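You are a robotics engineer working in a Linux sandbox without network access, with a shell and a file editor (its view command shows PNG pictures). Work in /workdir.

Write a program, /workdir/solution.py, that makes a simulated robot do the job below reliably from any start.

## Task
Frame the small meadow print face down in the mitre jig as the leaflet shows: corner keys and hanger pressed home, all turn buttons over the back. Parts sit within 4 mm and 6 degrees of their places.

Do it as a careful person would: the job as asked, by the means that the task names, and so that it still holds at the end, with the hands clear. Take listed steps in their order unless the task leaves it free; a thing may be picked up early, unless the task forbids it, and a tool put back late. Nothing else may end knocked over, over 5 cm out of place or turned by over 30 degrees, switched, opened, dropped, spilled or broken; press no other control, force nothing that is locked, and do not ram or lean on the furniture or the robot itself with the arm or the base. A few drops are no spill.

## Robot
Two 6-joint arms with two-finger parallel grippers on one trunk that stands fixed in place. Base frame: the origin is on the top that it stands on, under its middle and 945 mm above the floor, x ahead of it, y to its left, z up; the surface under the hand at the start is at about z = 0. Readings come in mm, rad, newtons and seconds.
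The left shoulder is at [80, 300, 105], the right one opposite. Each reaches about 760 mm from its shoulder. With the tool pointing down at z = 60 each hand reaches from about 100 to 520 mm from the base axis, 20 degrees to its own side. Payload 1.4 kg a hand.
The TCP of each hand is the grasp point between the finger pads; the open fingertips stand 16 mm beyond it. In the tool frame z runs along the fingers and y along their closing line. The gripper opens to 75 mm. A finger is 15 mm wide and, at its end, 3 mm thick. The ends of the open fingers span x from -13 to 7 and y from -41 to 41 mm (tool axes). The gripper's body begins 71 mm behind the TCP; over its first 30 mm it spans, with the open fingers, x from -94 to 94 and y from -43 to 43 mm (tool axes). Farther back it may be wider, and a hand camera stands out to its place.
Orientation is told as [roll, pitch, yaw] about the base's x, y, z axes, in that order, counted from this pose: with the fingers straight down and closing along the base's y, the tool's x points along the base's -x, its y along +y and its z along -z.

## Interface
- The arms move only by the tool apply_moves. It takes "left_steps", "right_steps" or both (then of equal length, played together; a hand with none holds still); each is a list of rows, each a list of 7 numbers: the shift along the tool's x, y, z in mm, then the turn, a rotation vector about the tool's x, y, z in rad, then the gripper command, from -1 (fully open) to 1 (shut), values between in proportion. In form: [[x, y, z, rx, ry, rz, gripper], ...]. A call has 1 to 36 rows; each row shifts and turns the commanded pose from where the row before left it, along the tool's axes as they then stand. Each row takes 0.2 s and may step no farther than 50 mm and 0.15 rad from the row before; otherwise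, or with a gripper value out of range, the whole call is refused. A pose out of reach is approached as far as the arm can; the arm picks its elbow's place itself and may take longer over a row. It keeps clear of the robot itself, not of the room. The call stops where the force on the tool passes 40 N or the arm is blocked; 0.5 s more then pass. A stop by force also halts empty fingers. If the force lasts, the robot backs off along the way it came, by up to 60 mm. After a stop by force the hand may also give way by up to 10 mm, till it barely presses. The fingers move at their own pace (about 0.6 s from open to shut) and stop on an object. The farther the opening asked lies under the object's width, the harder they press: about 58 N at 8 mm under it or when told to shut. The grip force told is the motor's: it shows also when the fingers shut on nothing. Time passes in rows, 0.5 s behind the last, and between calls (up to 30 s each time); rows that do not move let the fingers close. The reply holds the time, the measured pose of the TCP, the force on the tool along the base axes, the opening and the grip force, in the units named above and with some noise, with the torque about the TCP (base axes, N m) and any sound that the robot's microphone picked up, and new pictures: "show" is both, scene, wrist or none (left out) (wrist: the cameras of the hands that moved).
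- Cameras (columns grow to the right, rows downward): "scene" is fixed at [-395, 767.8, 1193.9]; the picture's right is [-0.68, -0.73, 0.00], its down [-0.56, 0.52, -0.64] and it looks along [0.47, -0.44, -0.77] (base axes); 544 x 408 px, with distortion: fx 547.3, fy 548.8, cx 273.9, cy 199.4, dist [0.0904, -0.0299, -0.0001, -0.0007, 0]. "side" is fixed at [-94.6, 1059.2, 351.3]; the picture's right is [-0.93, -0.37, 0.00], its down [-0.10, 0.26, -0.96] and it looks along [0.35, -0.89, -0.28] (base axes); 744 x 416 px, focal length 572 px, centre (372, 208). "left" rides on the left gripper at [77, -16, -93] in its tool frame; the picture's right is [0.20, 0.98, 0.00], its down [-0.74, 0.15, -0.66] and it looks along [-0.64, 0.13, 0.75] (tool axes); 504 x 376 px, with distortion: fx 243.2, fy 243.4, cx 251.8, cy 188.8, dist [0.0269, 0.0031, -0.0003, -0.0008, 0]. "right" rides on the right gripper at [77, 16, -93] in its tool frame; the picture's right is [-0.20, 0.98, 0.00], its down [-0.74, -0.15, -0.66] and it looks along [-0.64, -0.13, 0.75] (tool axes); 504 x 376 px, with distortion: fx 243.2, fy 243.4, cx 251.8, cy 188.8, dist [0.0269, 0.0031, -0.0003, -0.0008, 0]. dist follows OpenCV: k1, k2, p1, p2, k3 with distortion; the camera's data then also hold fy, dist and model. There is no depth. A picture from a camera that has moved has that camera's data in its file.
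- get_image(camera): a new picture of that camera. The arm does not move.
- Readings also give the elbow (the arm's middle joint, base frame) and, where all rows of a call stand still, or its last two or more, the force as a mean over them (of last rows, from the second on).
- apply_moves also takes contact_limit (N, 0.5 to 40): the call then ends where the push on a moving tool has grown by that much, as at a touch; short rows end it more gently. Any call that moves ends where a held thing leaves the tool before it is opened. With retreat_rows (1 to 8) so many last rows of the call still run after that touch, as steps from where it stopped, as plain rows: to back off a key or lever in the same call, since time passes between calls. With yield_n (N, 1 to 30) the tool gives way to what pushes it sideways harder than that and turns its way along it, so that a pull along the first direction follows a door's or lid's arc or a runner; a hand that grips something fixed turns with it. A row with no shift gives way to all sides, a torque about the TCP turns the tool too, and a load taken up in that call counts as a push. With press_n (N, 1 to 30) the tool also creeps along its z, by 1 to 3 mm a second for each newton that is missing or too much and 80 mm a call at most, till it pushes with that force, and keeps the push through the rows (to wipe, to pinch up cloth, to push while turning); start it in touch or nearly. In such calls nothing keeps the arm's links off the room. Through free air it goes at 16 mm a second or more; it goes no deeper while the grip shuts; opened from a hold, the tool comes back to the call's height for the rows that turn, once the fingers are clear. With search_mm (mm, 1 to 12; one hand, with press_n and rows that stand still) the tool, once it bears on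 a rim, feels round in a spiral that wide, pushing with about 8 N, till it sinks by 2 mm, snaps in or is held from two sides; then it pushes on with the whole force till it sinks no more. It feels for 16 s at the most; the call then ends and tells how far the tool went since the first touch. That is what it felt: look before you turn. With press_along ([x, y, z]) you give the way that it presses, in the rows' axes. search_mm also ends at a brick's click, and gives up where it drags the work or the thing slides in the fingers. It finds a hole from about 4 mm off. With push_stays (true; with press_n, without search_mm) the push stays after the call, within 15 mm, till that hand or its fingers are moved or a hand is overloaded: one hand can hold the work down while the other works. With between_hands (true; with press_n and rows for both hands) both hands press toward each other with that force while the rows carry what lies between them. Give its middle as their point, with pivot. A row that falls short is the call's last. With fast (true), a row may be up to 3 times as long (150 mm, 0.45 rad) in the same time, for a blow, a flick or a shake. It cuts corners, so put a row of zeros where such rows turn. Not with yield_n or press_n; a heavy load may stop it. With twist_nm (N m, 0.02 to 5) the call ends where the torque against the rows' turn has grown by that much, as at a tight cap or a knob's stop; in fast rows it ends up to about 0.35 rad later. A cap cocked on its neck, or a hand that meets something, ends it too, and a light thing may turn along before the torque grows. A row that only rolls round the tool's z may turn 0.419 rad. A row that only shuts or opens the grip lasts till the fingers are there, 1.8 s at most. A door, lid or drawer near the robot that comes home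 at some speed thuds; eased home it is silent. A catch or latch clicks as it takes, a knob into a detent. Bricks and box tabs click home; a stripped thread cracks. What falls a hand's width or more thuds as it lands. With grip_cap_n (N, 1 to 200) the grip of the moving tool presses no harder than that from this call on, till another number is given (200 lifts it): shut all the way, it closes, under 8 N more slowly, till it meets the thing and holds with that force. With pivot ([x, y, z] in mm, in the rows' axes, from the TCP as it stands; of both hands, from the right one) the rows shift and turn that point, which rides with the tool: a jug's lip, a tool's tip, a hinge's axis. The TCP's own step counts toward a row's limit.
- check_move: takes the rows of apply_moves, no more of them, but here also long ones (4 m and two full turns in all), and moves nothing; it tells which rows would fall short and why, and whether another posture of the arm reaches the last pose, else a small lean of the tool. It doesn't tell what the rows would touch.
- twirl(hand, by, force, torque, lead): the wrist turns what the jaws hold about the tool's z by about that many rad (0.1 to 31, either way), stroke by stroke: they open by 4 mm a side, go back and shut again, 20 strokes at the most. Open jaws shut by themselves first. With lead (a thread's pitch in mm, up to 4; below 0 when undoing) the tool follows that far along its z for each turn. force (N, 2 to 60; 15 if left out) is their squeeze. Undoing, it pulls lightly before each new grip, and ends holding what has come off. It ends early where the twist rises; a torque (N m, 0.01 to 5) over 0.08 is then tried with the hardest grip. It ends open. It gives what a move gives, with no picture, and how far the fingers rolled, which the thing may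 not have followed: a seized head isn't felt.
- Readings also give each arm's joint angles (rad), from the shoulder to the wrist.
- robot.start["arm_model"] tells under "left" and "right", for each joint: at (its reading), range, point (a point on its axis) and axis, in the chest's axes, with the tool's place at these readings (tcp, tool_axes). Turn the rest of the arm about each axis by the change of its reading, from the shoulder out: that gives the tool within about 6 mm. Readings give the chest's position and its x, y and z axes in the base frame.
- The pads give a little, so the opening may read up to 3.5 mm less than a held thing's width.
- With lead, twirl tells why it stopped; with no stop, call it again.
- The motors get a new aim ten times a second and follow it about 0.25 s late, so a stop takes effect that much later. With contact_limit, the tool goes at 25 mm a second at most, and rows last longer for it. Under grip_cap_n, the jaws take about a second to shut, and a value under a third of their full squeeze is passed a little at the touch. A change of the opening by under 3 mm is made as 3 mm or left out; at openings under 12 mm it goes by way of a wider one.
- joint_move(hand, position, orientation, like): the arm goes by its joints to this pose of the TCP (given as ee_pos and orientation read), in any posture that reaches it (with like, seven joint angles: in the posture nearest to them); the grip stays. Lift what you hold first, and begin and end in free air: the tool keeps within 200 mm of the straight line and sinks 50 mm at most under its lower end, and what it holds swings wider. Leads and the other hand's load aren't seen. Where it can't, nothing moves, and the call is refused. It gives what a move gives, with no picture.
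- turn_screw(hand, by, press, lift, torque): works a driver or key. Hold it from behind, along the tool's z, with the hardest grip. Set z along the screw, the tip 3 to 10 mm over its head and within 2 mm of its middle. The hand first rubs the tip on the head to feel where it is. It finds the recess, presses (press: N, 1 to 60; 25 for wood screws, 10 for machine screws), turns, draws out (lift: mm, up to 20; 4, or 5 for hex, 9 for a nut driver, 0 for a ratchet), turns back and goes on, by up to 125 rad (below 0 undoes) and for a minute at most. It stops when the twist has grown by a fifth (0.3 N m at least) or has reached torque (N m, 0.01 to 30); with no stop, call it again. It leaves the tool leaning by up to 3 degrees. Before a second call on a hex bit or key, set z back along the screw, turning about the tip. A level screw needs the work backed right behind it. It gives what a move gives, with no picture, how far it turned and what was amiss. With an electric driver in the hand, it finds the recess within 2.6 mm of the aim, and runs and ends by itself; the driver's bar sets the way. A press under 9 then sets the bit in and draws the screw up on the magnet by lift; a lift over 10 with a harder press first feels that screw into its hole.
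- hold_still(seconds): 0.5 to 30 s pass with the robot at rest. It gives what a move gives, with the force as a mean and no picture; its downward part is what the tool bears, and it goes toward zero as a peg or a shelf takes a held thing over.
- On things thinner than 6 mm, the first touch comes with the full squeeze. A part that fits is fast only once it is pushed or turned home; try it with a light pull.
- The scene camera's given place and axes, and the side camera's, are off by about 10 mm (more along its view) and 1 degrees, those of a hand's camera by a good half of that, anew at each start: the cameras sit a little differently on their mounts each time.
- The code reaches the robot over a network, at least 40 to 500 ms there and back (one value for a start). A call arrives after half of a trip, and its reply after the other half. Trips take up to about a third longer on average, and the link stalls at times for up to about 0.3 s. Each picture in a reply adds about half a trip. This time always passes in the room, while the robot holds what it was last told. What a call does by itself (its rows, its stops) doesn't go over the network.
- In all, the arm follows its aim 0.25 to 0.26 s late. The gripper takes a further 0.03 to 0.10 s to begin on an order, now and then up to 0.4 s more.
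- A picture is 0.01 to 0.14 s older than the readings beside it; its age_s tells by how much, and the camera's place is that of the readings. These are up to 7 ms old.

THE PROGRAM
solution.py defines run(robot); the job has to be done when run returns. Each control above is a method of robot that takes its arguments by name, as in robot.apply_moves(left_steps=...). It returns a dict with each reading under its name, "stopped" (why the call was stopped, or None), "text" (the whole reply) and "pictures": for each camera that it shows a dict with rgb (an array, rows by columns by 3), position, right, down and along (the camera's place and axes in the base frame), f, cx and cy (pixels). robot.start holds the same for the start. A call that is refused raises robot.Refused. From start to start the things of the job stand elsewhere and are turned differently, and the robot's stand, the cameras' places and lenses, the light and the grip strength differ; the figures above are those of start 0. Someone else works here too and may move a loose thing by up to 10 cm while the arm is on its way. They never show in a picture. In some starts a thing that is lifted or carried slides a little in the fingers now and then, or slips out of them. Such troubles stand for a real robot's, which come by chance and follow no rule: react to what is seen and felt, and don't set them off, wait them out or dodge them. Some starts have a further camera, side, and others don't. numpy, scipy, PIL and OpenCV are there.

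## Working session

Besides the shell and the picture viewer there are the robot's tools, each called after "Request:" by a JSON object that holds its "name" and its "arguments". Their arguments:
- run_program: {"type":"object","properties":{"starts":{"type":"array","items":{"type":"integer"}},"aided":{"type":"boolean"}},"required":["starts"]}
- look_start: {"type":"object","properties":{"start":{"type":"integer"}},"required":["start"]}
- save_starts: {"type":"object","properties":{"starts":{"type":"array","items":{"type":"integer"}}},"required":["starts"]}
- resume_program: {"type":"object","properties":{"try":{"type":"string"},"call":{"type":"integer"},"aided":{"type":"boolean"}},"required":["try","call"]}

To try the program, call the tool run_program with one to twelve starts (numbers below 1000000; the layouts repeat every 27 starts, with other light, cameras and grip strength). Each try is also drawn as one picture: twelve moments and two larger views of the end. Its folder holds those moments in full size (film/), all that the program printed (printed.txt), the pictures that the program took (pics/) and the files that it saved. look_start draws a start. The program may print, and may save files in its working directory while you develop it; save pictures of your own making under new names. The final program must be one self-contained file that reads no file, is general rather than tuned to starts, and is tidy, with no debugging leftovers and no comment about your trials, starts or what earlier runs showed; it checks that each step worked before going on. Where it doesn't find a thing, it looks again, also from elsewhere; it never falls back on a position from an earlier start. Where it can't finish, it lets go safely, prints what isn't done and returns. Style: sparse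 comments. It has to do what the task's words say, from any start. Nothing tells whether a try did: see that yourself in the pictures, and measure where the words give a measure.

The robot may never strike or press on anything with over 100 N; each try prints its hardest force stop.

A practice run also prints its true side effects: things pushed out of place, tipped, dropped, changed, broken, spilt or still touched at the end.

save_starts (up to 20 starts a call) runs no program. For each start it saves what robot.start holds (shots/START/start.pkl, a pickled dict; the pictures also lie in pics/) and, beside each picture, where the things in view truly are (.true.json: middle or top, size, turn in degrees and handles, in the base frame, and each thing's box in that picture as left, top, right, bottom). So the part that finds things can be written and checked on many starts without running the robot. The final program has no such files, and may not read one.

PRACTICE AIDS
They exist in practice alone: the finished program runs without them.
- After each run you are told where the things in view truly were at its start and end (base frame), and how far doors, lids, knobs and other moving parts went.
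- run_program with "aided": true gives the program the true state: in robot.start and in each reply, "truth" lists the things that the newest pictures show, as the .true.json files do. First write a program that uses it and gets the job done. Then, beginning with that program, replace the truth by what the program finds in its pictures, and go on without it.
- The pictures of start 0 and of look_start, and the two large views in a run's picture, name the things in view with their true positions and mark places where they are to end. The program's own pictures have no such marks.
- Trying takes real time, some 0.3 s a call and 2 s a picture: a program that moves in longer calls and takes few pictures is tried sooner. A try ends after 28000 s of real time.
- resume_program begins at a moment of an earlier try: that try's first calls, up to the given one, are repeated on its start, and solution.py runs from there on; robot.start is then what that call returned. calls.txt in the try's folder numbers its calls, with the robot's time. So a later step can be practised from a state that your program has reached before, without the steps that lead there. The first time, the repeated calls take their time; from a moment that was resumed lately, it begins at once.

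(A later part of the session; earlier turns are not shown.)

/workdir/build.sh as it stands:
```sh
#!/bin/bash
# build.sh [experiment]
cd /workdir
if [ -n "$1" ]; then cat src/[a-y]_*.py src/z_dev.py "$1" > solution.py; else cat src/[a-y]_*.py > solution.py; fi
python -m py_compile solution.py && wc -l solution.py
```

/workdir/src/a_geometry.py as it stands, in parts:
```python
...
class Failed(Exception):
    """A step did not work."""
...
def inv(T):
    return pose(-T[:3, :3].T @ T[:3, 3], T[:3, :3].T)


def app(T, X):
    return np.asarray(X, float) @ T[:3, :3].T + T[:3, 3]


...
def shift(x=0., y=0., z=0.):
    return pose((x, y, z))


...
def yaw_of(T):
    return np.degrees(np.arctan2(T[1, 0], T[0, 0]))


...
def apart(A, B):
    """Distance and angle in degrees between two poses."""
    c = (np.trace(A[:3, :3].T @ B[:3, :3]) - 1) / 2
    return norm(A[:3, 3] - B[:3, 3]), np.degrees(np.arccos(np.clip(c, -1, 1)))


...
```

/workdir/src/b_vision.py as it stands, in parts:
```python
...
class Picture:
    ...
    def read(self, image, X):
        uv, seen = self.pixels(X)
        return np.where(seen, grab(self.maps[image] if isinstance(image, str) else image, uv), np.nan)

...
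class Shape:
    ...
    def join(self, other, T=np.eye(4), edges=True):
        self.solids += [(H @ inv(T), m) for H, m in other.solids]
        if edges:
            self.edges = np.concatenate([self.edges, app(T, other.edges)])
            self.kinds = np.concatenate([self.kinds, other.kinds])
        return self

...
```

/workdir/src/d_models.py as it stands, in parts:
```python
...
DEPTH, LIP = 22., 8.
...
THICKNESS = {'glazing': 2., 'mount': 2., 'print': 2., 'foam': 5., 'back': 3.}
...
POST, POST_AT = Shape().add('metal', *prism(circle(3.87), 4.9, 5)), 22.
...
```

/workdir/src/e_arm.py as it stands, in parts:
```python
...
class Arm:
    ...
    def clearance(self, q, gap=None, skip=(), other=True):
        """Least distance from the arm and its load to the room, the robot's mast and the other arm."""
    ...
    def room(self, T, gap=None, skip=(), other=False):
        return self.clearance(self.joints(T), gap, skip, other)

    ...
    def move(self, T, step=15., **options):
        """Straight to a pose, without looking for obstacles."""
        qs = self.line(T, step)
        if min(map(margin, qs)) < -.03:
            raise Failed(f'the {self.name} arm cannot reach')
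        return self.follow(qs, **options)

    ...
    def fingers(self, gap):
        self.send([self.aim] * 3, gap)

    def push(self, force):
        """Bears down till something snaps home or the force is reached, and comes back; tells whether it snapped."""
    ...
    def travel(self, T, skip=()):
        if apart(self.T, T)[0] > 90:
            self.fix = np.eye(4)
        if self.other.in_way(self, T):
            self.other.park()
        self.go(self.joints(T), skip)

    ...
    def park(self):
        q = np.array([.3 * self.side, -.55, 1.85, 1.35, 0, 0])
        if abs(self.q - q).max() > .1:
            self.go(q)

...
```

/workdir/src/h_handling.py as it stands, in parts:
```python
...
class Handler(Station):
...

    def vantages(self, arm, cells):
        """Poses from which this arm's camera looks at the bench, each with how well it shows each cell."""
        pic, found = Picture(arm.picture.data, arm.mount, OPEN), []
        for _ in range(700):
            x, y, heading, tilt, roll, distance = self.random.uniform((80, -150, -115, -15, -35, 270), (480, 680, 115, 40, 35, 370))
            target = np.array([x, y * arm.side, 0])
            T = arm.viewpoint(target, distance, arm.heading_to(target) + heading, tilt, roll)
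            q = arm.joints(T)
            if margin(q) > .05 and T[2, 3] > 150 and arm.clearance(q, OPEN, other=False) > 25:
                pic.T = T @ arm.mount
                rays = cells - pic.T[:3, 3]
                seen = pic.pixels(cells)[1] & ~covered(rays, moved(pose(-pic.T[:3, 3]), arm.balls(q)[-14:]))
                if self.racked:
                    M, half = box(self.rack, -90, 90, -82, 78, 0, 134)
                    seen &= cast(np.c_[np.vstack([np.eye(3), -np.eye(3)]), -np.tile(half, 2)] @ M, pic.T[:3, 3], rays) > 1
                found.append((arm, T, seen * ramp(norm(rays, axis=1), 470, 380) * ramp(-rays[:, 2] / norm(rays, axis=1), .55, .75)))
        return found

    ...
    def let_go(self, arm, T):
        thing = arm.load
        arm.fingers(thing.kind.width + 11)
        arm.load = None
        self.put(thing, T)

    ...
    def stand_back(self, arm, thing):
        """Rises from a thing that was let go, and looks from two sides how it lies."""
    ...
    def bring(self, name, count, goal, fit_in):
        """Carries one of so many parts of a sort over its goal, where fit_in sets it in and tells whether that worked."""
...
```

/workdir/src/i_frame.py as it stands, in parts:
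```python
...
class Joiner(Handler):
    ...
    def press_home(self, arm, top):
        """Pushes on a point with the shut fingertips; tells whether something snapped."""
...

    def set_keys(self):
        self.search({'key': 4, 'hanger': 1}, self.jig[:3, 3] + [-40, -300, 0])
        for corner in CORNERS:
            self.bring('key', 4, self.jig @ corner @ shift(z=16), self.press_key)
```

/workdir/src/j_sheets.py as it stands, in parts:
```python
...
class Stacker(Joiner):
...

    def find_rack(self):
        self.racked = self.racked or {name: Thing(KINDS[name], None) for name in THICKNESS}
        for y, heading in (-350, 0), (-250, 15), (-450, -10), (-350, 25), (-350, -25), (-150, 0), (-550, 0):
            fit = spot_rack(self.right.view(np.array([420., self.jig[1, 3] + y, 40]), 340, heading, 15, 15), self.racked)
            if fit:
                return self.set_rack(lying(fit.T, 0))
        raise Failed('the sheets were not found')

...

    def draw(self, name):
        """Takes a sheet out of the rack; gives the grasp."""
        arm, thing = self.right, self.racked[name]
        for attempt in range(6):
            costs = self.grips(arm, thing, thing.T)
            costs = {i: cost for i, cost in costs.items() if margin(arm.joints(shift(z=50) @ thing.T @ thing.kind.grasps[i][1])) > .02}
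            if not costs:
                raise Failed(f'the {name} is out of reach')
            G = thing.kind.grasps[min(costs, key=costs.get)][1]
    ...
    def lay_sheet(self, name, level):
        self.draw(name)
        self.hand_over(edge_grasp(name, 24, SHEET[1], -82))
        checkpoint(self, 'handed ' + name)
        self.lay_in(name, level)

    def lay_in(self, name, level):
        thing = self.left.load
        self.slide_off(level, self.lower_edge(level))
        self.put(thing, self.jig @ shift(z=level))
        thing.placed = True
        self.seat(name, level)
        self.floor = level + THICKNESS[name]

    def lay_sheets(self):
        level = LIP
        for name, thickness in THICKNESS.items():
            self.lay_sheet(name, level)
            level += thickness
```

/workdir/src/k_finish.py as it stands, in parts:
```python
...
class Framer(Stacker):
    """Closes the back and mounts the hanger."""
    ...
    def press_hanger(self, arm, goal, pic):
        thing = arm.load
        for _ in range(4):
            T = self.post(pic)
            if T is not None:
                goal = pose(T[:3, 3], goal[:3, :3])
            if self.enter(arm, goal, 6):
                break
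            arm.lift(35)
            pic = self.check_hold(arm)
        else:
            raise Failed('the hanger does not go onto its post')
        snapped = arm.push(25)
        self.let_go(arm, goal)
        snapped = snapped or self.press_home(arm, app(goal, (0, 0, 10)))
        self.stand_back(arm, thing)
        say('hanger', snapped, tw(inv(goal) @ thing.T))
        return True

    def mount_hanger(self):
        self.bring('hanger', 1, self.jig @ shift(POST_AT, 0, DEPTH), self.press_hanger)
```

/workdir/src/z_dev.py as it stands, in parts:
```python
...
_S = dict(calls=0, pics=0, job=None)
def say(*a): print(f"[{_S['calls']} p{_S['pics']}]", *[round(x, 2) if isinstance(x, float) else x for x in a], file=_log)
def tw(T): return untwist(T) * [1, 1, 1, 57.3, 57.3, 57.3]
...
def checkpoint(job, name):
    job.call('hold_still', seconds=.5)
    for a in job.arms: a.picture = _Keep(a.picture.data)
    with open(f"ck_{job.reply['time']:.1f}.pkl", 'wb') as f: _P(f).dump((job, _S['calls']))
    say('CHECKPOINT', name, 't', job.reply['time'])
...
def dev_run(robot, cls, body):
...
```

View /workdir/tmp/a.png

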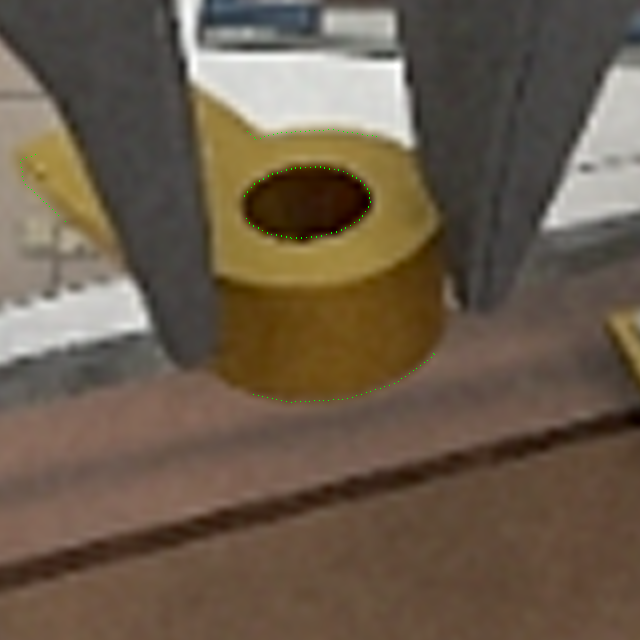

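```bash
cd /workdir; cat dev/x3.py dev/x4.py; grep -n "'low'\|unseen" src/*.py | cut -c1-170; cat tools/fake.py
```

```text
def body(job):
    if job.reply['time'] == 0:
        job.calibrate(); say('jig', job.jig[:3, 3]); checkpoint(job, 'calibrated')
    _S['most'] = _S['pics'] + 75
    job.build_frame()
    for a in job.arms: a.park()
def run(robot): dev_run(robot, Joiner, body)
def body(job):
    _S['most'] = 24
    for t in job.things: say(t.kind.name, t.T[:3,3], yaw_of(t.T))
    job.set_keys()
    checkpoint(job, 'keys')
def run(robot): dev_run(robot, Joiner, body)
src/f_job.py:13:                          'leaflet': box(room, 430, 640, -330, 380, 0, 150), 'unseen': box(room, 230, 640, -700, 700, 0, 135)}
src/f_job.py:83:        self.obstacles['unseen'] = box(np.eye(4), 230, 640, -700, rough[1, 3] - 160, 0, 135)
src/f_job.py:84:        self.obstacles['low'] = box(np.eye(4), 0, 640, -700, 750, 0, 30)
src/h_handling.py:108:        costs, ground = {}, ('low', 'bench', 'plate', 'jig', *(t for t in self.named(*THICKNESS) if t.placed))
src/h_handling.py:128:        skip = thing, 'low', 'bench', *('plate', 'jig', *self.named(*THICKNESS)) * on_plate
src/j_sheets.py:16:        self.obstacles.pop('unseen', None)
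class Fake:
    """Ideal robot for checking the planning code offline."""
    class Refused(Exception): pass
    def __init__(s,start=4):
        s.start=pickle.load(open(f'/workdir/shots/{start}/start.pkl','rb')); s.r=dict(s.start); s.n=0
        s.T={c:pose(s.start[c+'_ee_pos'],Rotation.from_euler('xyz',s.start[c+'_orientation']).as_matrix()@DOWN) for c in('left','right')}
    def rep(s):
        for c,T in s.T.items(): s.r[c+'_ee_pos']=T[:3,3].tolist(); s.r[c+'_orientation']=Rotation.from_matrix(T[:3,:3]@DOWN).as_euler('xyz').tolist()
        return dict(s.r)
    def apply_moves(s,**k):
        for c in s.T:
            for row in k.get(c+'_steps',[]):
                assert norm(row[:3])<=50 and norm(row[3:6])<=.15; s.T[c]=s.T[c]@twist(row[:6]); s.n+=1; s.r[c+'_opening']=(1-row[6])*37.5
        return s.rep()
    def joint_move(s,**k): return s.rep()
    def get_image(s,camera): return s.rep()
```

```bash
cd /workdir; python - <<'E'
s=open('src/k_finish.py').read()
a=s.index("        snapped = arm.push(25)")
s=s[:a]+'''        self.let_go(arm, goal)
        tool = arm.T
        self.stand_back(arm, thing)
        say('hanger', tw(inv(goal) @ thing.T))
        if apart(goal, thing.T)[0] > 4 or abs(yaw_of(inv(self.jig) @ thing.T)) > 3:
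            return False
        arm.travel(shift(z=45) @ tool)
        snapped = self.press_home(arm, app(thing.T, (0, 0, 9)))
        self.stand_back(arm, thing)
        say('hanger', snapped, tw(inv(goal) @ thing.T))
        if snapped and abs(yaw_of(inv(self.jig) @ thing.T)) > 6:
            raise Failed('the hanger sits askew')
        return snapped

    def mount_hanger(self):
        self.bring('hanger', 1, self.jig @ shift(POST_AT, 0, DEPTH), self.press_hanger)

    def withdraw(self, arm):
        """Sets down whatever the hand still holds and takes the hand away."""
        if arm.load:
            drop = next(d for d in range(0, 700, 3) if arm.room(shift(z=-d) @ arm.T, skip=('low', 'unseen')) < 0)
            arm.move(shift(z=-drop) @ arm.T)
            arm.fingers(arm.load.kind.width + 20)
            arm.load = None
        if arm.clearance(arm.q, other=False) < 5:
            arm.move(arm.T @ shift(z=-45))
        arm.park()


def run(robot):
    job = Framer(robot)
    steps = {'finding the jig': job.calibrate, 'mouldings': job.lay_mouldings, 'corner keys': job.set_keys,
             'sheets': job.lay_sheets, 'turn buttons': job.turn_buttons, 'hanger': job.mount_hanger}
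    try:
        for name in list(steps):
            steps[name]()
            del steps[name]
        print('The print is framed.')
    except (Failed, robot.Refused) as trouble:
        print(f'Stopped, because {trouble}. Not done: {", ".join(steps)}.')
    for arm in job.arms:
        try:
            job.withdraw(arm)
        except (Failed, robot.Refused) as trouble:
            print(f'The {arm.name} hand could not be taken away: {trouble}.')
'''
open('src/k_finish.py','w').write(s)
s=open('src/i_frame.py').read()
s=s.replace("    def set_keys(self):\n","    def set_keys(self):\n        self.find_rack()\n")
open('src/i_frame.py','w').write(s)
# find_rack/set_rack move to the handler
j=open('src/j_sheets.py').read()
a=j.index("    def find_rack"); b=j.index("    def draw")
part=j[a:b]; j=j[:a]+j[b:]
open('src/j_sheets.py','w').write(j)
h=open('src/h_handling.py').read()
h=h.replace("    def vantages(self",part+"    def vantages(self")
open('src/h_handling.py','w').write(h)
E
cat > dev/full.py <<'E'
def body(job):
    _S['most'] = _S['pics'] + 260
    steps = ['calibrate', 'lay_mouldings', 'set_keys', 'lay_sheets', 'turn_buttons', 'mount_hanger']
    job.done = getattr(job, 'done', [])
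    try:
        for name in steps:
            if name in job.done: continue
            getattr(job, name)(); job.done.append(name); checkpoint(job, name)
        print('DONE')
    finally:
        say('leaving'); say(traceback.format_exc())
        for arm in job.arms: job.withdraw(arm)
def run(robot): dev_run(robot, Framer, body)
E
python - <<'E'
s=open('/workdir/src/j_sheets.py').read()
s=s.replace("""        for name, thickness in THICKNESS.items():
            self.lay_sheet(name, level)
""","""        for name, thickness in THICKNESS.items():
            if name in self.racked:
                self.lay_sheet(name, level)
            elif self.left.load and self.left.load.kind.name == name: self.lay_in(name, level)  # DEV
""")
open('/workdir/src/j_sheets.py','w').write(s)
E
./build.sh dev/full.py; ls runs/023_start10 runs/023_start10/film | head -40
```

```text
1944 solution.py
runs/023_start10:
calls.txt
film
film.png
log.txt
pics
pics.pkl
printed.txt
solution.py

runs/023_start10/film:
00_1005s.png
01_1005s.png
02_1062s.png
03_1062s.png
04_1121s.png
05_1121s.png
06_1182s.png
07_1182s.png
08_1245s.png
09_1245s.png
10_1288s.png
11_1288s.png
```

Request:
{"name": "run_program", "arguments": {"starts": [1,2,3,4,5,7], "aided": true}}

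```text
start 1: the program ran to its end; ended at 610 s after 378 calls; force stops 0; side effects: none; picture: runs/024_start1/film.png
truly, at the start (base frame, mm): long walnut moulding middle [264.0, 86.0, 11.0], turned 8.0 degrees; short walnut moulding middle [497.0, 304.0, 11.0], turned 8.0 degrees; long walnut moulding middle [309.0, 456.0, 11.0], turned 13.0 degrees; short walnut moulding middle [319.0, 229.0, 11.0], turned -5.0 degrees; acrylic glazing middle [478.0, -410.0, 70.0], turned 15.0 degrees; window mount middle [496.0, -479.0, 70.0], turned 15.0 degrees; small meadow print middle [468.0, -375.0, 70.0], turned 15.0 degrees; foam filler sheet middle [487.0, -446.0, 70.0], turned 15.0 degrees; hardboard back middle [506.0, -517.0, 70.0], turned 15.0 degrees; dovetail key middle [177.0, -503.0, 8.0], turned 178.0 degrees; dovetail key middle [217.0, -246.0, 8.0], turned 38.0 degrees; dovetail key middle [262.0, -472.0, 8.0], turned 22.0 degrees; dovetail key middle [285.0, -312.0, 8.0], turned 165.0 degrees; press-on hanger middle [350.0, -568.0, 5.0], turned -145.0 degrees; sixth turn button middle [329.0, 230.0, 26.0], turned to 0.0 degrees (shut 0.0, open 110.0); third turn button middle [507.0, 307.0, 26.0], turned to 0.0 degrees (shut 0.0, open 110.0)
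truly, at the end (base frame, mm): long walnut moulding middle [374.0, -84.0, 23.0], turned 90.0 degrees; short walnut moulding middle [301.0, 15.0, 23.0], turned -180.0 degrees; long walnut moulding middle [226.0, -86.0, 23.0], turned -90.0 degrees; short walnut moulding middle [300.0, -184.0, 23.0], turned 0.0 degrees; acrylic glazing middle [478.0, -410.0, 70.0], turned 15.0 degrees; window mount middle [496.0, -479.0, 70.0], turned 15.0 degrees; small meadow print middle [468.0, -375.0, 70.0], turned 15.0 degrees; foam filler sheet middle [487.0, -446.0, 70.0], turned 15.0 degrees; hardboard back middle [506.0, -517.0, 70.0], turned 15.0 degrees; dovetail key middle [177.0, -503.0, 8.0], turned 178.0 degrees; dovetail key middle [375.0, -184.0, 28.0], turned -91.0 degrees; dovetail key middle [226.0, 14.0, 28.0], turned -89.0 degrees; dovetail key middle [375.0, 15.0, 28.0], turned -179.0 degrees; press-on hanger middle [350.0, -568.0, 5.0], turned -145.0 degrees; sixth turn button middle [310.0, -182.0, 38.0], turned to 0.0 degrees (shut 0.0, open 110.0); fifth turn button middle [228.0, -135.0, 38.0], turned to 0.0 degrees (shut 0.0, open 110.0)
truly, parts that move: sixth turn button turns from 0 (shut) to 110 (open) degrees: 0 at the start, 0 to 0 on the way, 0 at the end; third turn button turns from 0 (shut) to 110 (open) degrees: 0 at the start, 0 to 0 on the way, 0 at the end; fourth turn button turns from 0 (shut) to 110 (open) degrees: 0 at the start, 0 to 0 on the way, 0 at the end; first turn button turns from 0 (shut) to 110 (open) degrees: 0 at the start, 0 to 0 on the way, 0 at the end; second turn button turns from 0 (shut) to 110 (open) degrees: 0 at the start, 0 to 0 on the way, -0 at the end; fifth turn button turns from 0 (shut) to 110 (open) degrees: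 0 at the start, 0 to 0 on the way, 0 at the end
<run_path>.Failed: no way was found to carry the key

start 2: the program ran to its end; ended at 1479 s after 964 calls; force stops 0; side effects: none; picture: runs/024_start2/film.png
truly, at the start (base frame, mm): long walnut moulding middle [313.0, 233.0, 11.0], turned -6.0 degrees; short walnut moulding middle [356.0, 306.0, 11.0], turned -1.0 degrees; long walnut moulding middle [399.0, 440.0, 11.0], turned -30.0 degrees; short walnut moulding middle [250.0, 127.0, 11.0], turned 10.0 degrees; acrylic glazing middle [464.0, -398.0, 70.0], turned 18.0 degrees; window mount middle [485.0, -467.0, 70.0], turned 18.0 degrees; small meadow print middle [453.0, -364.0, 70.0], turned 18.0 degrees; foam filler sheet middle [475.0, -434.0, 70.0], turned 18.0 degrees; hardboard back middle [497.0, -504.0, 70.0], turned 18.0 degrees; dovetail key middle [335.0, -472.0, 8.0], turned -69.0 degrees; dovetail key middle [248.0, -455.0, 8.0], turned 114.0 degrees; dovetail key middle [111.0, -184.0, 8.0], turned 1.0 degrees; dovetail key middle [391.0, -238.0, 8.0], turned 142.0 degrees; press-on hanger middle [118.0, -528.0, 5.0], turned 91.0 degrees; third turn button middle [367.0, 308.0, 26.0], turned to 0.0 degrees (shut 0.0, open 110.0); second turn button middle [362.0, 231.0, 26.0], turned to 0.0 degrees (shut 0.0, open 110.0)
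truly, at the end (base frame, mm): long walnut moulding middle [374.0, -85.0, 23.0], turned 90.0 degrees; short walnut moulding middle [300.0, 15.0, 23.0], turned -180.0 degrees; long walnut moulding middle [226.0, -85.0, 23.0], turned -90.0 degrees; short walnut moulding middle [300.0, -185.0, 23.0], turned 0.0 degrees; acrylic glazing middle [299.0, -84.0, 21.0], turned -91.0 degrees; window mount middle [298.0, -85.0, 23.0], turned -90.0 degrees; small meadow print middle [299.0, -84.0, 25.0], turned -90.0 degrees; foam filler sheet middle [298.0, -84.0, 28.0], turned -90.0 degrees; hardboard back middle [298.0, -87.0, 35.0], turned -90.0 degrees; dovetail key middle [225.0, -185.0, 28.0], turned 2.0 degrees; dovetail key middle [374.0, 15.0, 28.0], turned 179.0 degrees; dovetail key middle [374.0, -185.0, 28.0], turned 90.0 degrees; dovetail key middle [225.0, 15.0, 28.0], turned -92.0 degrees; press-on hanger middle [330.0, -87.0, 38.0], turned -89.0 degrees; sixth turn button middle [300.0, -172.0, 38.0], turned to 89.8 degrees (shut 0.0, open 110.0); fifth turn button middle [238.0, -125.0, 38.0], turned to 89.3 degrees (shut 0.0, open 110.0)
truly, parts that move: third turn button turns from 0 (shut) to 110 (open) degrees: 0 at the start, 0 to 89.7 on the way, 89.7 at the end; second turn button turns from 0 (shut) to 110 (open) degrees: 0 at the start, 0 to 90 on the way, 90 at the end; first turn button turns from 0 (shut) to 110 (open) degrees: 0 at the start, 0 to 89.9 on the way, 89.9 at the end; sixth turn button turns from 0 (shut) to 110 (open) degrees: 0 at the start, 0 to 89.8 on the way, 89.8 at the end; fifth turn button turns from 0 (shut) to 110 (open) degrees: 0 at the start, 0 to 89.3 on the way, 89.3 at the end; fourth turn button turns from 0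 (shut) to 110 (open) degrees: 0 at the start, 0 to 89.6 on the way, 89.6 at the end
pped in row 5 (right hand): the held thing left the tool; the commanded pose is now the measured one

start 3: the program ran to its end; ended at 153 s after 76 calls; force stops 0; side effects: none; picture: runs/024_start3/film.png
truly, at the start (base frame, mm): long walnut moulding middle [334.0, 416.0, 11.0], turned -10.0 degrees; short walnut moulding middle [303.0, 492.0, 11.0], turned 3.0 degrees; long walnut moulding middle [348.0, 594.0, 11.0], turned -27.0 degrees; short walnut moulding middle [252.0, 339.0, 11.0], turned -178.0 degrees; acrylic glazing middle [436.0, -223.0, 70.0], turned 0.0 degrees; window mount middle [436.0, -295.0, 70.0], turned 0.0 degrees; small meadow print middle [436.0, -187.0, 70.0], turned 0.0 degrees; foam filler sheet middle [436.0, -260.0, 70.0], turned 0.0 degrees; hardboard back middle [435.0, -334.0, 70.0], turned 0.0 degrees; dovetail key middle [383.0, -390.0, 8.0], turned -86.0 degrees; dovetail key middle [333.0, -74.0, 8.0], turned -151.0 degrees; dovetail key middle [196.0, -358.0, 8.0], turned -151.0 degrees; dovetail key middle [404.0, -50.0, 8.0], turned 144.0 degrees; press-on hanger middle [152.0, -269.0, 5.0], turned -74.0 degrees; second turn button middle [383.0, 409.0, 26.0], turned to 0.0 degrees (shut 0.0, open 110.0); first turn button middle [305.0, 423.0, 26.0], turned to 0.0 degrees (shut 0.0, open 110.0)
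truly, at the end (base frame, mm): long walnut moulding middle [334.0, 416.0, 11.0], turned -10.0 degrees; short walnut moulding middle [303.0, 492.0, 11.0], turned 3.0 degrees; long walnut moulding middle [348.0, 594.0, 11.0], turned -27.0 degrees; short walnut moulding middle [252.0, 339.0, 11.0], turned -178.0 degrees; acrylic glazing middle [436.0, -223.0, 70.0], turned 0.0 degrees; window mount middle [436.0, -295.0, 70.0], turned 0.0 degrees; small meadow print middle [436.0, -187.0, 70.0], turned 0.0 degrees; foam filler sheet middle [436.0, -260.0, 70.0], turned 0.0 degrees; hardboard back middle [435.0, -334.0, 70.0], turned 0.0 degrees; dovetail key middle [383.0, -390.0, 8.0], turned -86.0 degrees; dovetail key middle [333.0, -74.0, 8.0], turned -151.0 degrees; dovetail key middle [196.0, -358.0, 8.0], turned -151.0 degrees; dovetail key middle [404.0, -50.0, 8.0], turned 144.0 degrees; press-on hanger middle [152.0, -269.0, 5.0], turned -74.0 degrees; sixth turn button middle [241.0, 336.0, 26.0], turned to 0.0 degrees (shut 0.0, open 110.0); first turn button middle [305.0, 423.0, 26.0], turned to 0.0 degrees (shut 0.0, open 110.0)
truly, parts that move: second turn button turns from 0 (shut) to 110 (open) degrees: 0 at the start, 0 to 0 on the way, 0 at the end; first turn button turns from 0 (shut) to 110 (open) degrees: 0 at the start, 0 to 0 on the way, 0 at the end; sixth turn button turns from 0 (shut) to 110 (open) degrees: 0 at the start, 0 to 0 on the way, 0 at the end
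<run_path>.Failed: no way was found to carry the short

start 4: the program ran to its end; ended at 578 s after 305 calls; force stops 0; side effects: none; picture: runs/024_start4/film.png
truly, at the start (base frame, mm): long walnut moulding middle [283.0, 107.0, 11.0], turned -167.0 degrees; short walnut moulding middle [359.0, 297.0, 11.0], turned 0.0 degrees; long walnut moulding middle [323.0, 399.0, 11.0], turned -27.0 degrees; short walnut moulding middle [333.0, 209.0, 11.0], turned -161.0 degrees; acrylic glazing middle [440.0, -385.0, 70.0], turned 0.0 degrees; window mount middle [440.0, -457.0, 70.0], turned 0.0 degrees; small meadow print middle [440.0, -349.0, 70.0], turned 0.0 degrees; foam filler sheet middle [440.0, -422.0, 70.0], turned 0.0 degrees; hardboard back middle [440.0, -497.0, 70.0], turned 0.0 degrees; dovetail key middle [309.0, -443.0, 8.0], turned 95.0 degrees; dovetail key middle [283.0, -283.0, 8.0], turned 89.0 degrees; dovetail key middle [174.0, -334.0, 8.0], turned 98.0 degrees; dovetail key middle [297.0, -593.0, 8.0], turned -50.0 degrees; press-on hanger middle [124.0, -475.0, 5.0], turned 156.0 degrees; third turn button middle [369.0, 299.0, 26.0], turned to 0.0 degrees (shut 0.0, open 110.0); fifth turn button middle [368.0, 378.0, 26.0], turned to 0.0 degrees (shut 0.0, open 110.0)
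truly, at the end (base frame, mm): long walnut moulding middle [374.0, -86.0, 23.0], turned 90.0 degrees; short walnut moulding middle [299.0, -185.0, 23.0], turned 0.0 degrees; long walnut moulding middle [226.0, -85.0, 23.0], turned -90.0 degrees; short walnut moulding middle [299.0, 14.0, 23.0], turned 180.0 degrees; acrylic glazing middle [440.0, -385.0, 70.0], turned 0.0 degrees; window mount middle [440.0, -457.0, 70.0], turned 0.0 degrees; small meadow print middle [440.0, -349.0, 70.0], turned 0.0 degrees; foam filler sheet middle [440.0, -422.0, 70.0], turned 0.0 degrees; hardboard back middle [440.0, -497.0, 70.0], turned 0.0 degrees; dovetail key middle [309.0, -443.0, 8.0], turned 95.0 degrees; dovetail key middle [283.0, -283.0, 8.0], turned 89.0 degrees; dovetail key middle [174.0, -334.0, 8.0], turned 98.0 degrees; dovetail key middle [297.0, -593.0, 8.0], turned -50.0 degrees; press-on hanger middle [124.0, -475.0, 5.0], turned 156.0 degrees; third turn button middle [310.0, -183.0, 38.0], turned to 0.0 degrees (shut 0.0, open 110.0); fifth turn button middle [228.0, -135.0, 38.0], turned to 0.0 degrees (shut 0.0, open 110.0)
truly, parts that move: third turn button turns from 0 (shut) to 110 (open) degrees: 0 at the start, 0 to 0 on the way, 0 at the end; fifth turn button turns from 0 (shut) to 110 (open) degrees: 0 at the start, 0 to 0 on the way, 0 at the end; fourth turn button turns from 0 (shut) to 110 (open) degrees: 0 at the start, 0 to 0 on the way, 0 at the end; second turn button turns from 0 (shut) to 110 (open) degrees: 0 at the start, 0 to 0 on the way, 0 at the end; sixth turn button turns from 0 (shut) to 110 (open) degrees: 0 at the start, 0 to 0 on the way, 0 at the end; first turn button turns from 0 (shut) to 110 (open) degrees: 0 at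 the start, 0 to 0 on the way, 0 at the end
<run_path>.Failed: not found: key, hanger

start 5: the program ran to its end; ended at 778 s after 474 calls; force stops 0; side effects: none; picture: runs/024_start5/film.png
truly, at the start (base frame, mm): long walnut moulding middle [408.0, 188.0, 11.0], turned -6.0 degrees; short walnut moulding middle [117.0, 103.0, 11.0], turned 174.0 degrees; long walnut moulding middle [394.0, 398.0, 11.0], turned 19.0 degrees; short walnut moulding middle [323.0, 276.0, 11.0], turned -178.0 degrees; acrylic glazing middle [450.0, -386.0, 70.0], turned -4.0 degrees; window mount middle [445.0, -458.0, 70.0], turned -4.0 degrees; small meadow print middle [453.0, -350.0, 70.0], turned -4.0 degrees; foam filler sheet middle [448.0, -423.0, 70.0], turned -4.0 degrees; hardboard back middle [442.0, -497.0, 70.0], turned -4.0 degrees; dovetail key middle [151.0, -534.0, 8.0], turned -5.0 degrees; dovetail key middle [371.0, -556.0, 8.0], turned 15.0 degrees; dovetail key middle [345.0, -274.0, 8.0], turned -63.0 degrees; dovetail key middle [174.0, -475.0, 8.0], turned -60.0 degrees; press-on hanger middle [279.0, -469.0, 5.0], turned 3.0 degrees; sixth turn button middle [313.0, 274.0, 26.0], turned to 0.0 degrees (shut 0.0, open 110.0); fourth turn button middle [366.0, 390.0, 26.0], turned to 0.0 degrees (shut 0.0, open 110.0)
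truly, at the end (base frame, mm): long walnut moulding middle [226.0, -84.0, 23.0], turned -90.0 degrees; short walnut moulding middle [300.0, -185.0, 23.0], turned 0.0 degrees; long walnut moulding middle [374.0, -85.0, 23.0], turned 90.0 degrees; short walnut moulding middle [300.0, 15.0, 23.0], turned 180.0 degrees; acrylic glazing middle [450.0, -386.0, 70.0], turned -4.0 degrees; window mount middle [445.0, -458.0, 70.0], turned -4.0 degrees; small meadow print middle [453.0, -350.0, 70.0], turned -4.0 degrees; foam filler sheet middle [448.0, -423.0, 70.0], turned -4.0 degrees; hardboard back middle [442.0, -497.0, 70.0], turned -4.0 degrees; dovetail key middle [374.0, -185.0, 28.0], turned -90.0 degrees; dovetail key middle [371.0, -556.0, 8.0], turned 15.0 degrees; dovetail key middle [232.0, 12.0, 40.0], turned -161.0 degrees; press-on hanger middle [279.0, -469.0, 5.0], turned 3.0 degrees; third turn button middle [310.0, -183.0, 38.0], turned to 0.0 degrees (shut 0.0, open 110.0); second turn button middle [228.0, -134.0, 38.0], turned to 0.0 degrees (shut 0.0, open 110.0); slotted sheet holder middle [448.0, -423.0, 13.0], turned -94.0 degrees
truly, parts that move: sixth turn button turns from 0 (shut) to 110 (open) degrees: 0 at the start, 0 to 0 on the way, 0 at the end; fourth turn button turns from 0 (shut) to 110 (open) degrees: 0 at the start, 0 to 0 on the way, 0 at the end; third turn button turns from 0 (shut) to 110 (open) degrees: 0 at the start, 0 to 0 on the way, 0 at the end; first turn button turns from 0 (shut) to 110 (open) degrees: 0 at the start, 0 to 0 on the way, 0 at the end; fifth turn button turns from 0 (shut) to 110 (open) degrees: 0 at the start, 0 to 0 on the way, 0 at the end; second turn button turns from 0 (shut) to 110 (open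) degrees: 0 at the start, 0 to 0 on the way, 0 at the end
<run_path>.Failed: a key does not enter its slot

start 7: the program ran to its end; ended at 591 s after 347 calls; force stops 0; side effects: none; picture: runs/024_start7/film.png
truly, at the start (base frame, mm): long walnut moulding middle [499.0, 367.0, 11.0], turned -4.0 degrees; short walnut moulding middle [485.0, 456.0, 11.0], turned 15.0 degrees; long walnut moulding middle [390.0, 604.0, 11.0], turned 0.0 degrees; short walnut moulding middle [176.0, 458.0, 11.0], turned 159.0 degrees; acrylic glazing middle [507.0, -185.0, 70.0], turned -3.0 degrees; window mount middle [504.0, -259.0, 70.0], turned -3.0 degrees; small meadow print middle [510.0, -151.0, 70.0], turned -3.0 degrees; foam filler sheet middle [506.0, -224.0, 70.0], turned -3.0 degrees; hardboard back middle [502.0, -298.0, 70.0], turned -3.0 degrees; dovetail key middle [375.0, -236.0, 8.0], turned -85.0 degrees; dovetail key middle [258.0, -115.0, 8.0], turned -38.0 degrees; dovetail key middle [103.0, -151.0, 8.0], turned -64.0 degrees; dovetail key middle [337.0, -305.0, 8.0], turned -58.0 degrees; press-on hanger middle [306.0, -352.0, 5.0], turned -94.0 degrees; first turn button middle [470.0, 371.0, 26.0], turned to 0.0 degrees (shut 0.0, open 110.0); second turn button middle [549.0, 366.0, 26.0], turned to 0.0 degrees (shut 0.0, open 110.0)
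truly, at the end (base frame, mm): long walnut moulding middle [226.0, 114.0, 23.0], turned -90.0 degrees; short walnut moulding middle [300.0, 214.0, 23.0], turned 180.0 degrees; long walnut moulding middle [374.0, 115.0, 23.0], turned 90.0 degrees; short walnut moulding middle [301.0, 15.0, 23.0], turned 0.0 degrees; acrylic glazing middle [507.0, -185.0, 70.0], turned -3.0 degrees; window mount middle [504.0, -259.0, 70.0], turned -3.0 degrees; small meadow print middle [510.0, -151.0, 70.0], turned -3.0 degrees; foam filler sheet middle [506.0, -224.0, 70.0], turned -3.0 degrees; hardboard back middle [502.0, -298.0, 70.0], turned -3.0 degrees; dovetail key middle [375.0, -236.0, 8.0], turned -85.0 degrees; dovetail key middle [374.0, 215.0, 28.0], turned -180.0 degrees; dovetail key middle [299.0, 169.0, 25.0], turned 15.0 degrees; press-on hanger middle [306.0, -352.0, 5.0], turned -94.0 degrees; third turn button middle [289.0, 213.0, 38.0], turned to 0.0 degrees (shut 0.0, open 110.0); first turn button middle [228.0, 144.0, 38.0], turned to 0.0 degrees (shut 0.0, open 110.0); fifth turn button middle [372.0, 164.0, 38.0], turned to 0.0 degrees (shut 0.0, open 110.0)
truly, parts that move: first turn button turns from 0 (shut) to 110 (open) degrees: 0 at the start, 0 to 0 on the way, 0 at the end; second turn button turns from 0 (shut) to 110 (open) degrees: 0 at the start, 0 to 0 on the way, 0 at the end; sixth turn button turns from 0 (shut) to 110 (open) degrees: 0 at the start, 0 to 0 on the way, 0 at the end; fourth turn button turns from 0 (shut) to 110 (open) degrees: 0 at the start, 0 to 0 on the way, 0 at the end; fifth turn button turns from 0 (shut) to 110 (open) degrees: 0 at the start, 0 to 0 on the way, 0 at the end; third turn button turns from 0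 (shut) to 110 (open) degrees: 0 at the start, 0 to 0 on the way, 0 at the end
<run_path>.Failed: the right arm cannot reach
```

```bash
cd /workdir && ls && wc -l src/*.py && ls runs | tail -20
```

```text
__pycache__
build.sh
dev
pics
runs
shots
solution.py
src
start0
tmp
tools
  104 src/a_geometry.py
  298 src/b_vision.py
   98 src/c_kinematics.py
   77 src/d_models.py
  343 src/e_arm.py
  109 src/f_job.py
  162 src/g_things.py
  287 src/h_handling.py
   74 src/i_frame.py
  202 src/j_sheets.py
  121 src/k_finish.py
   56 src/z_dev.py
 1931 total
012_start19
013_start1
013_start10
013_start19
014_start10
015_start10
016_start10
017_start10
018_start10
019_start10
020_start10
021_start10
022_start10
023_start10
024_start1
024_start2
024_start3
024_start4
024_start5
024_start7
```

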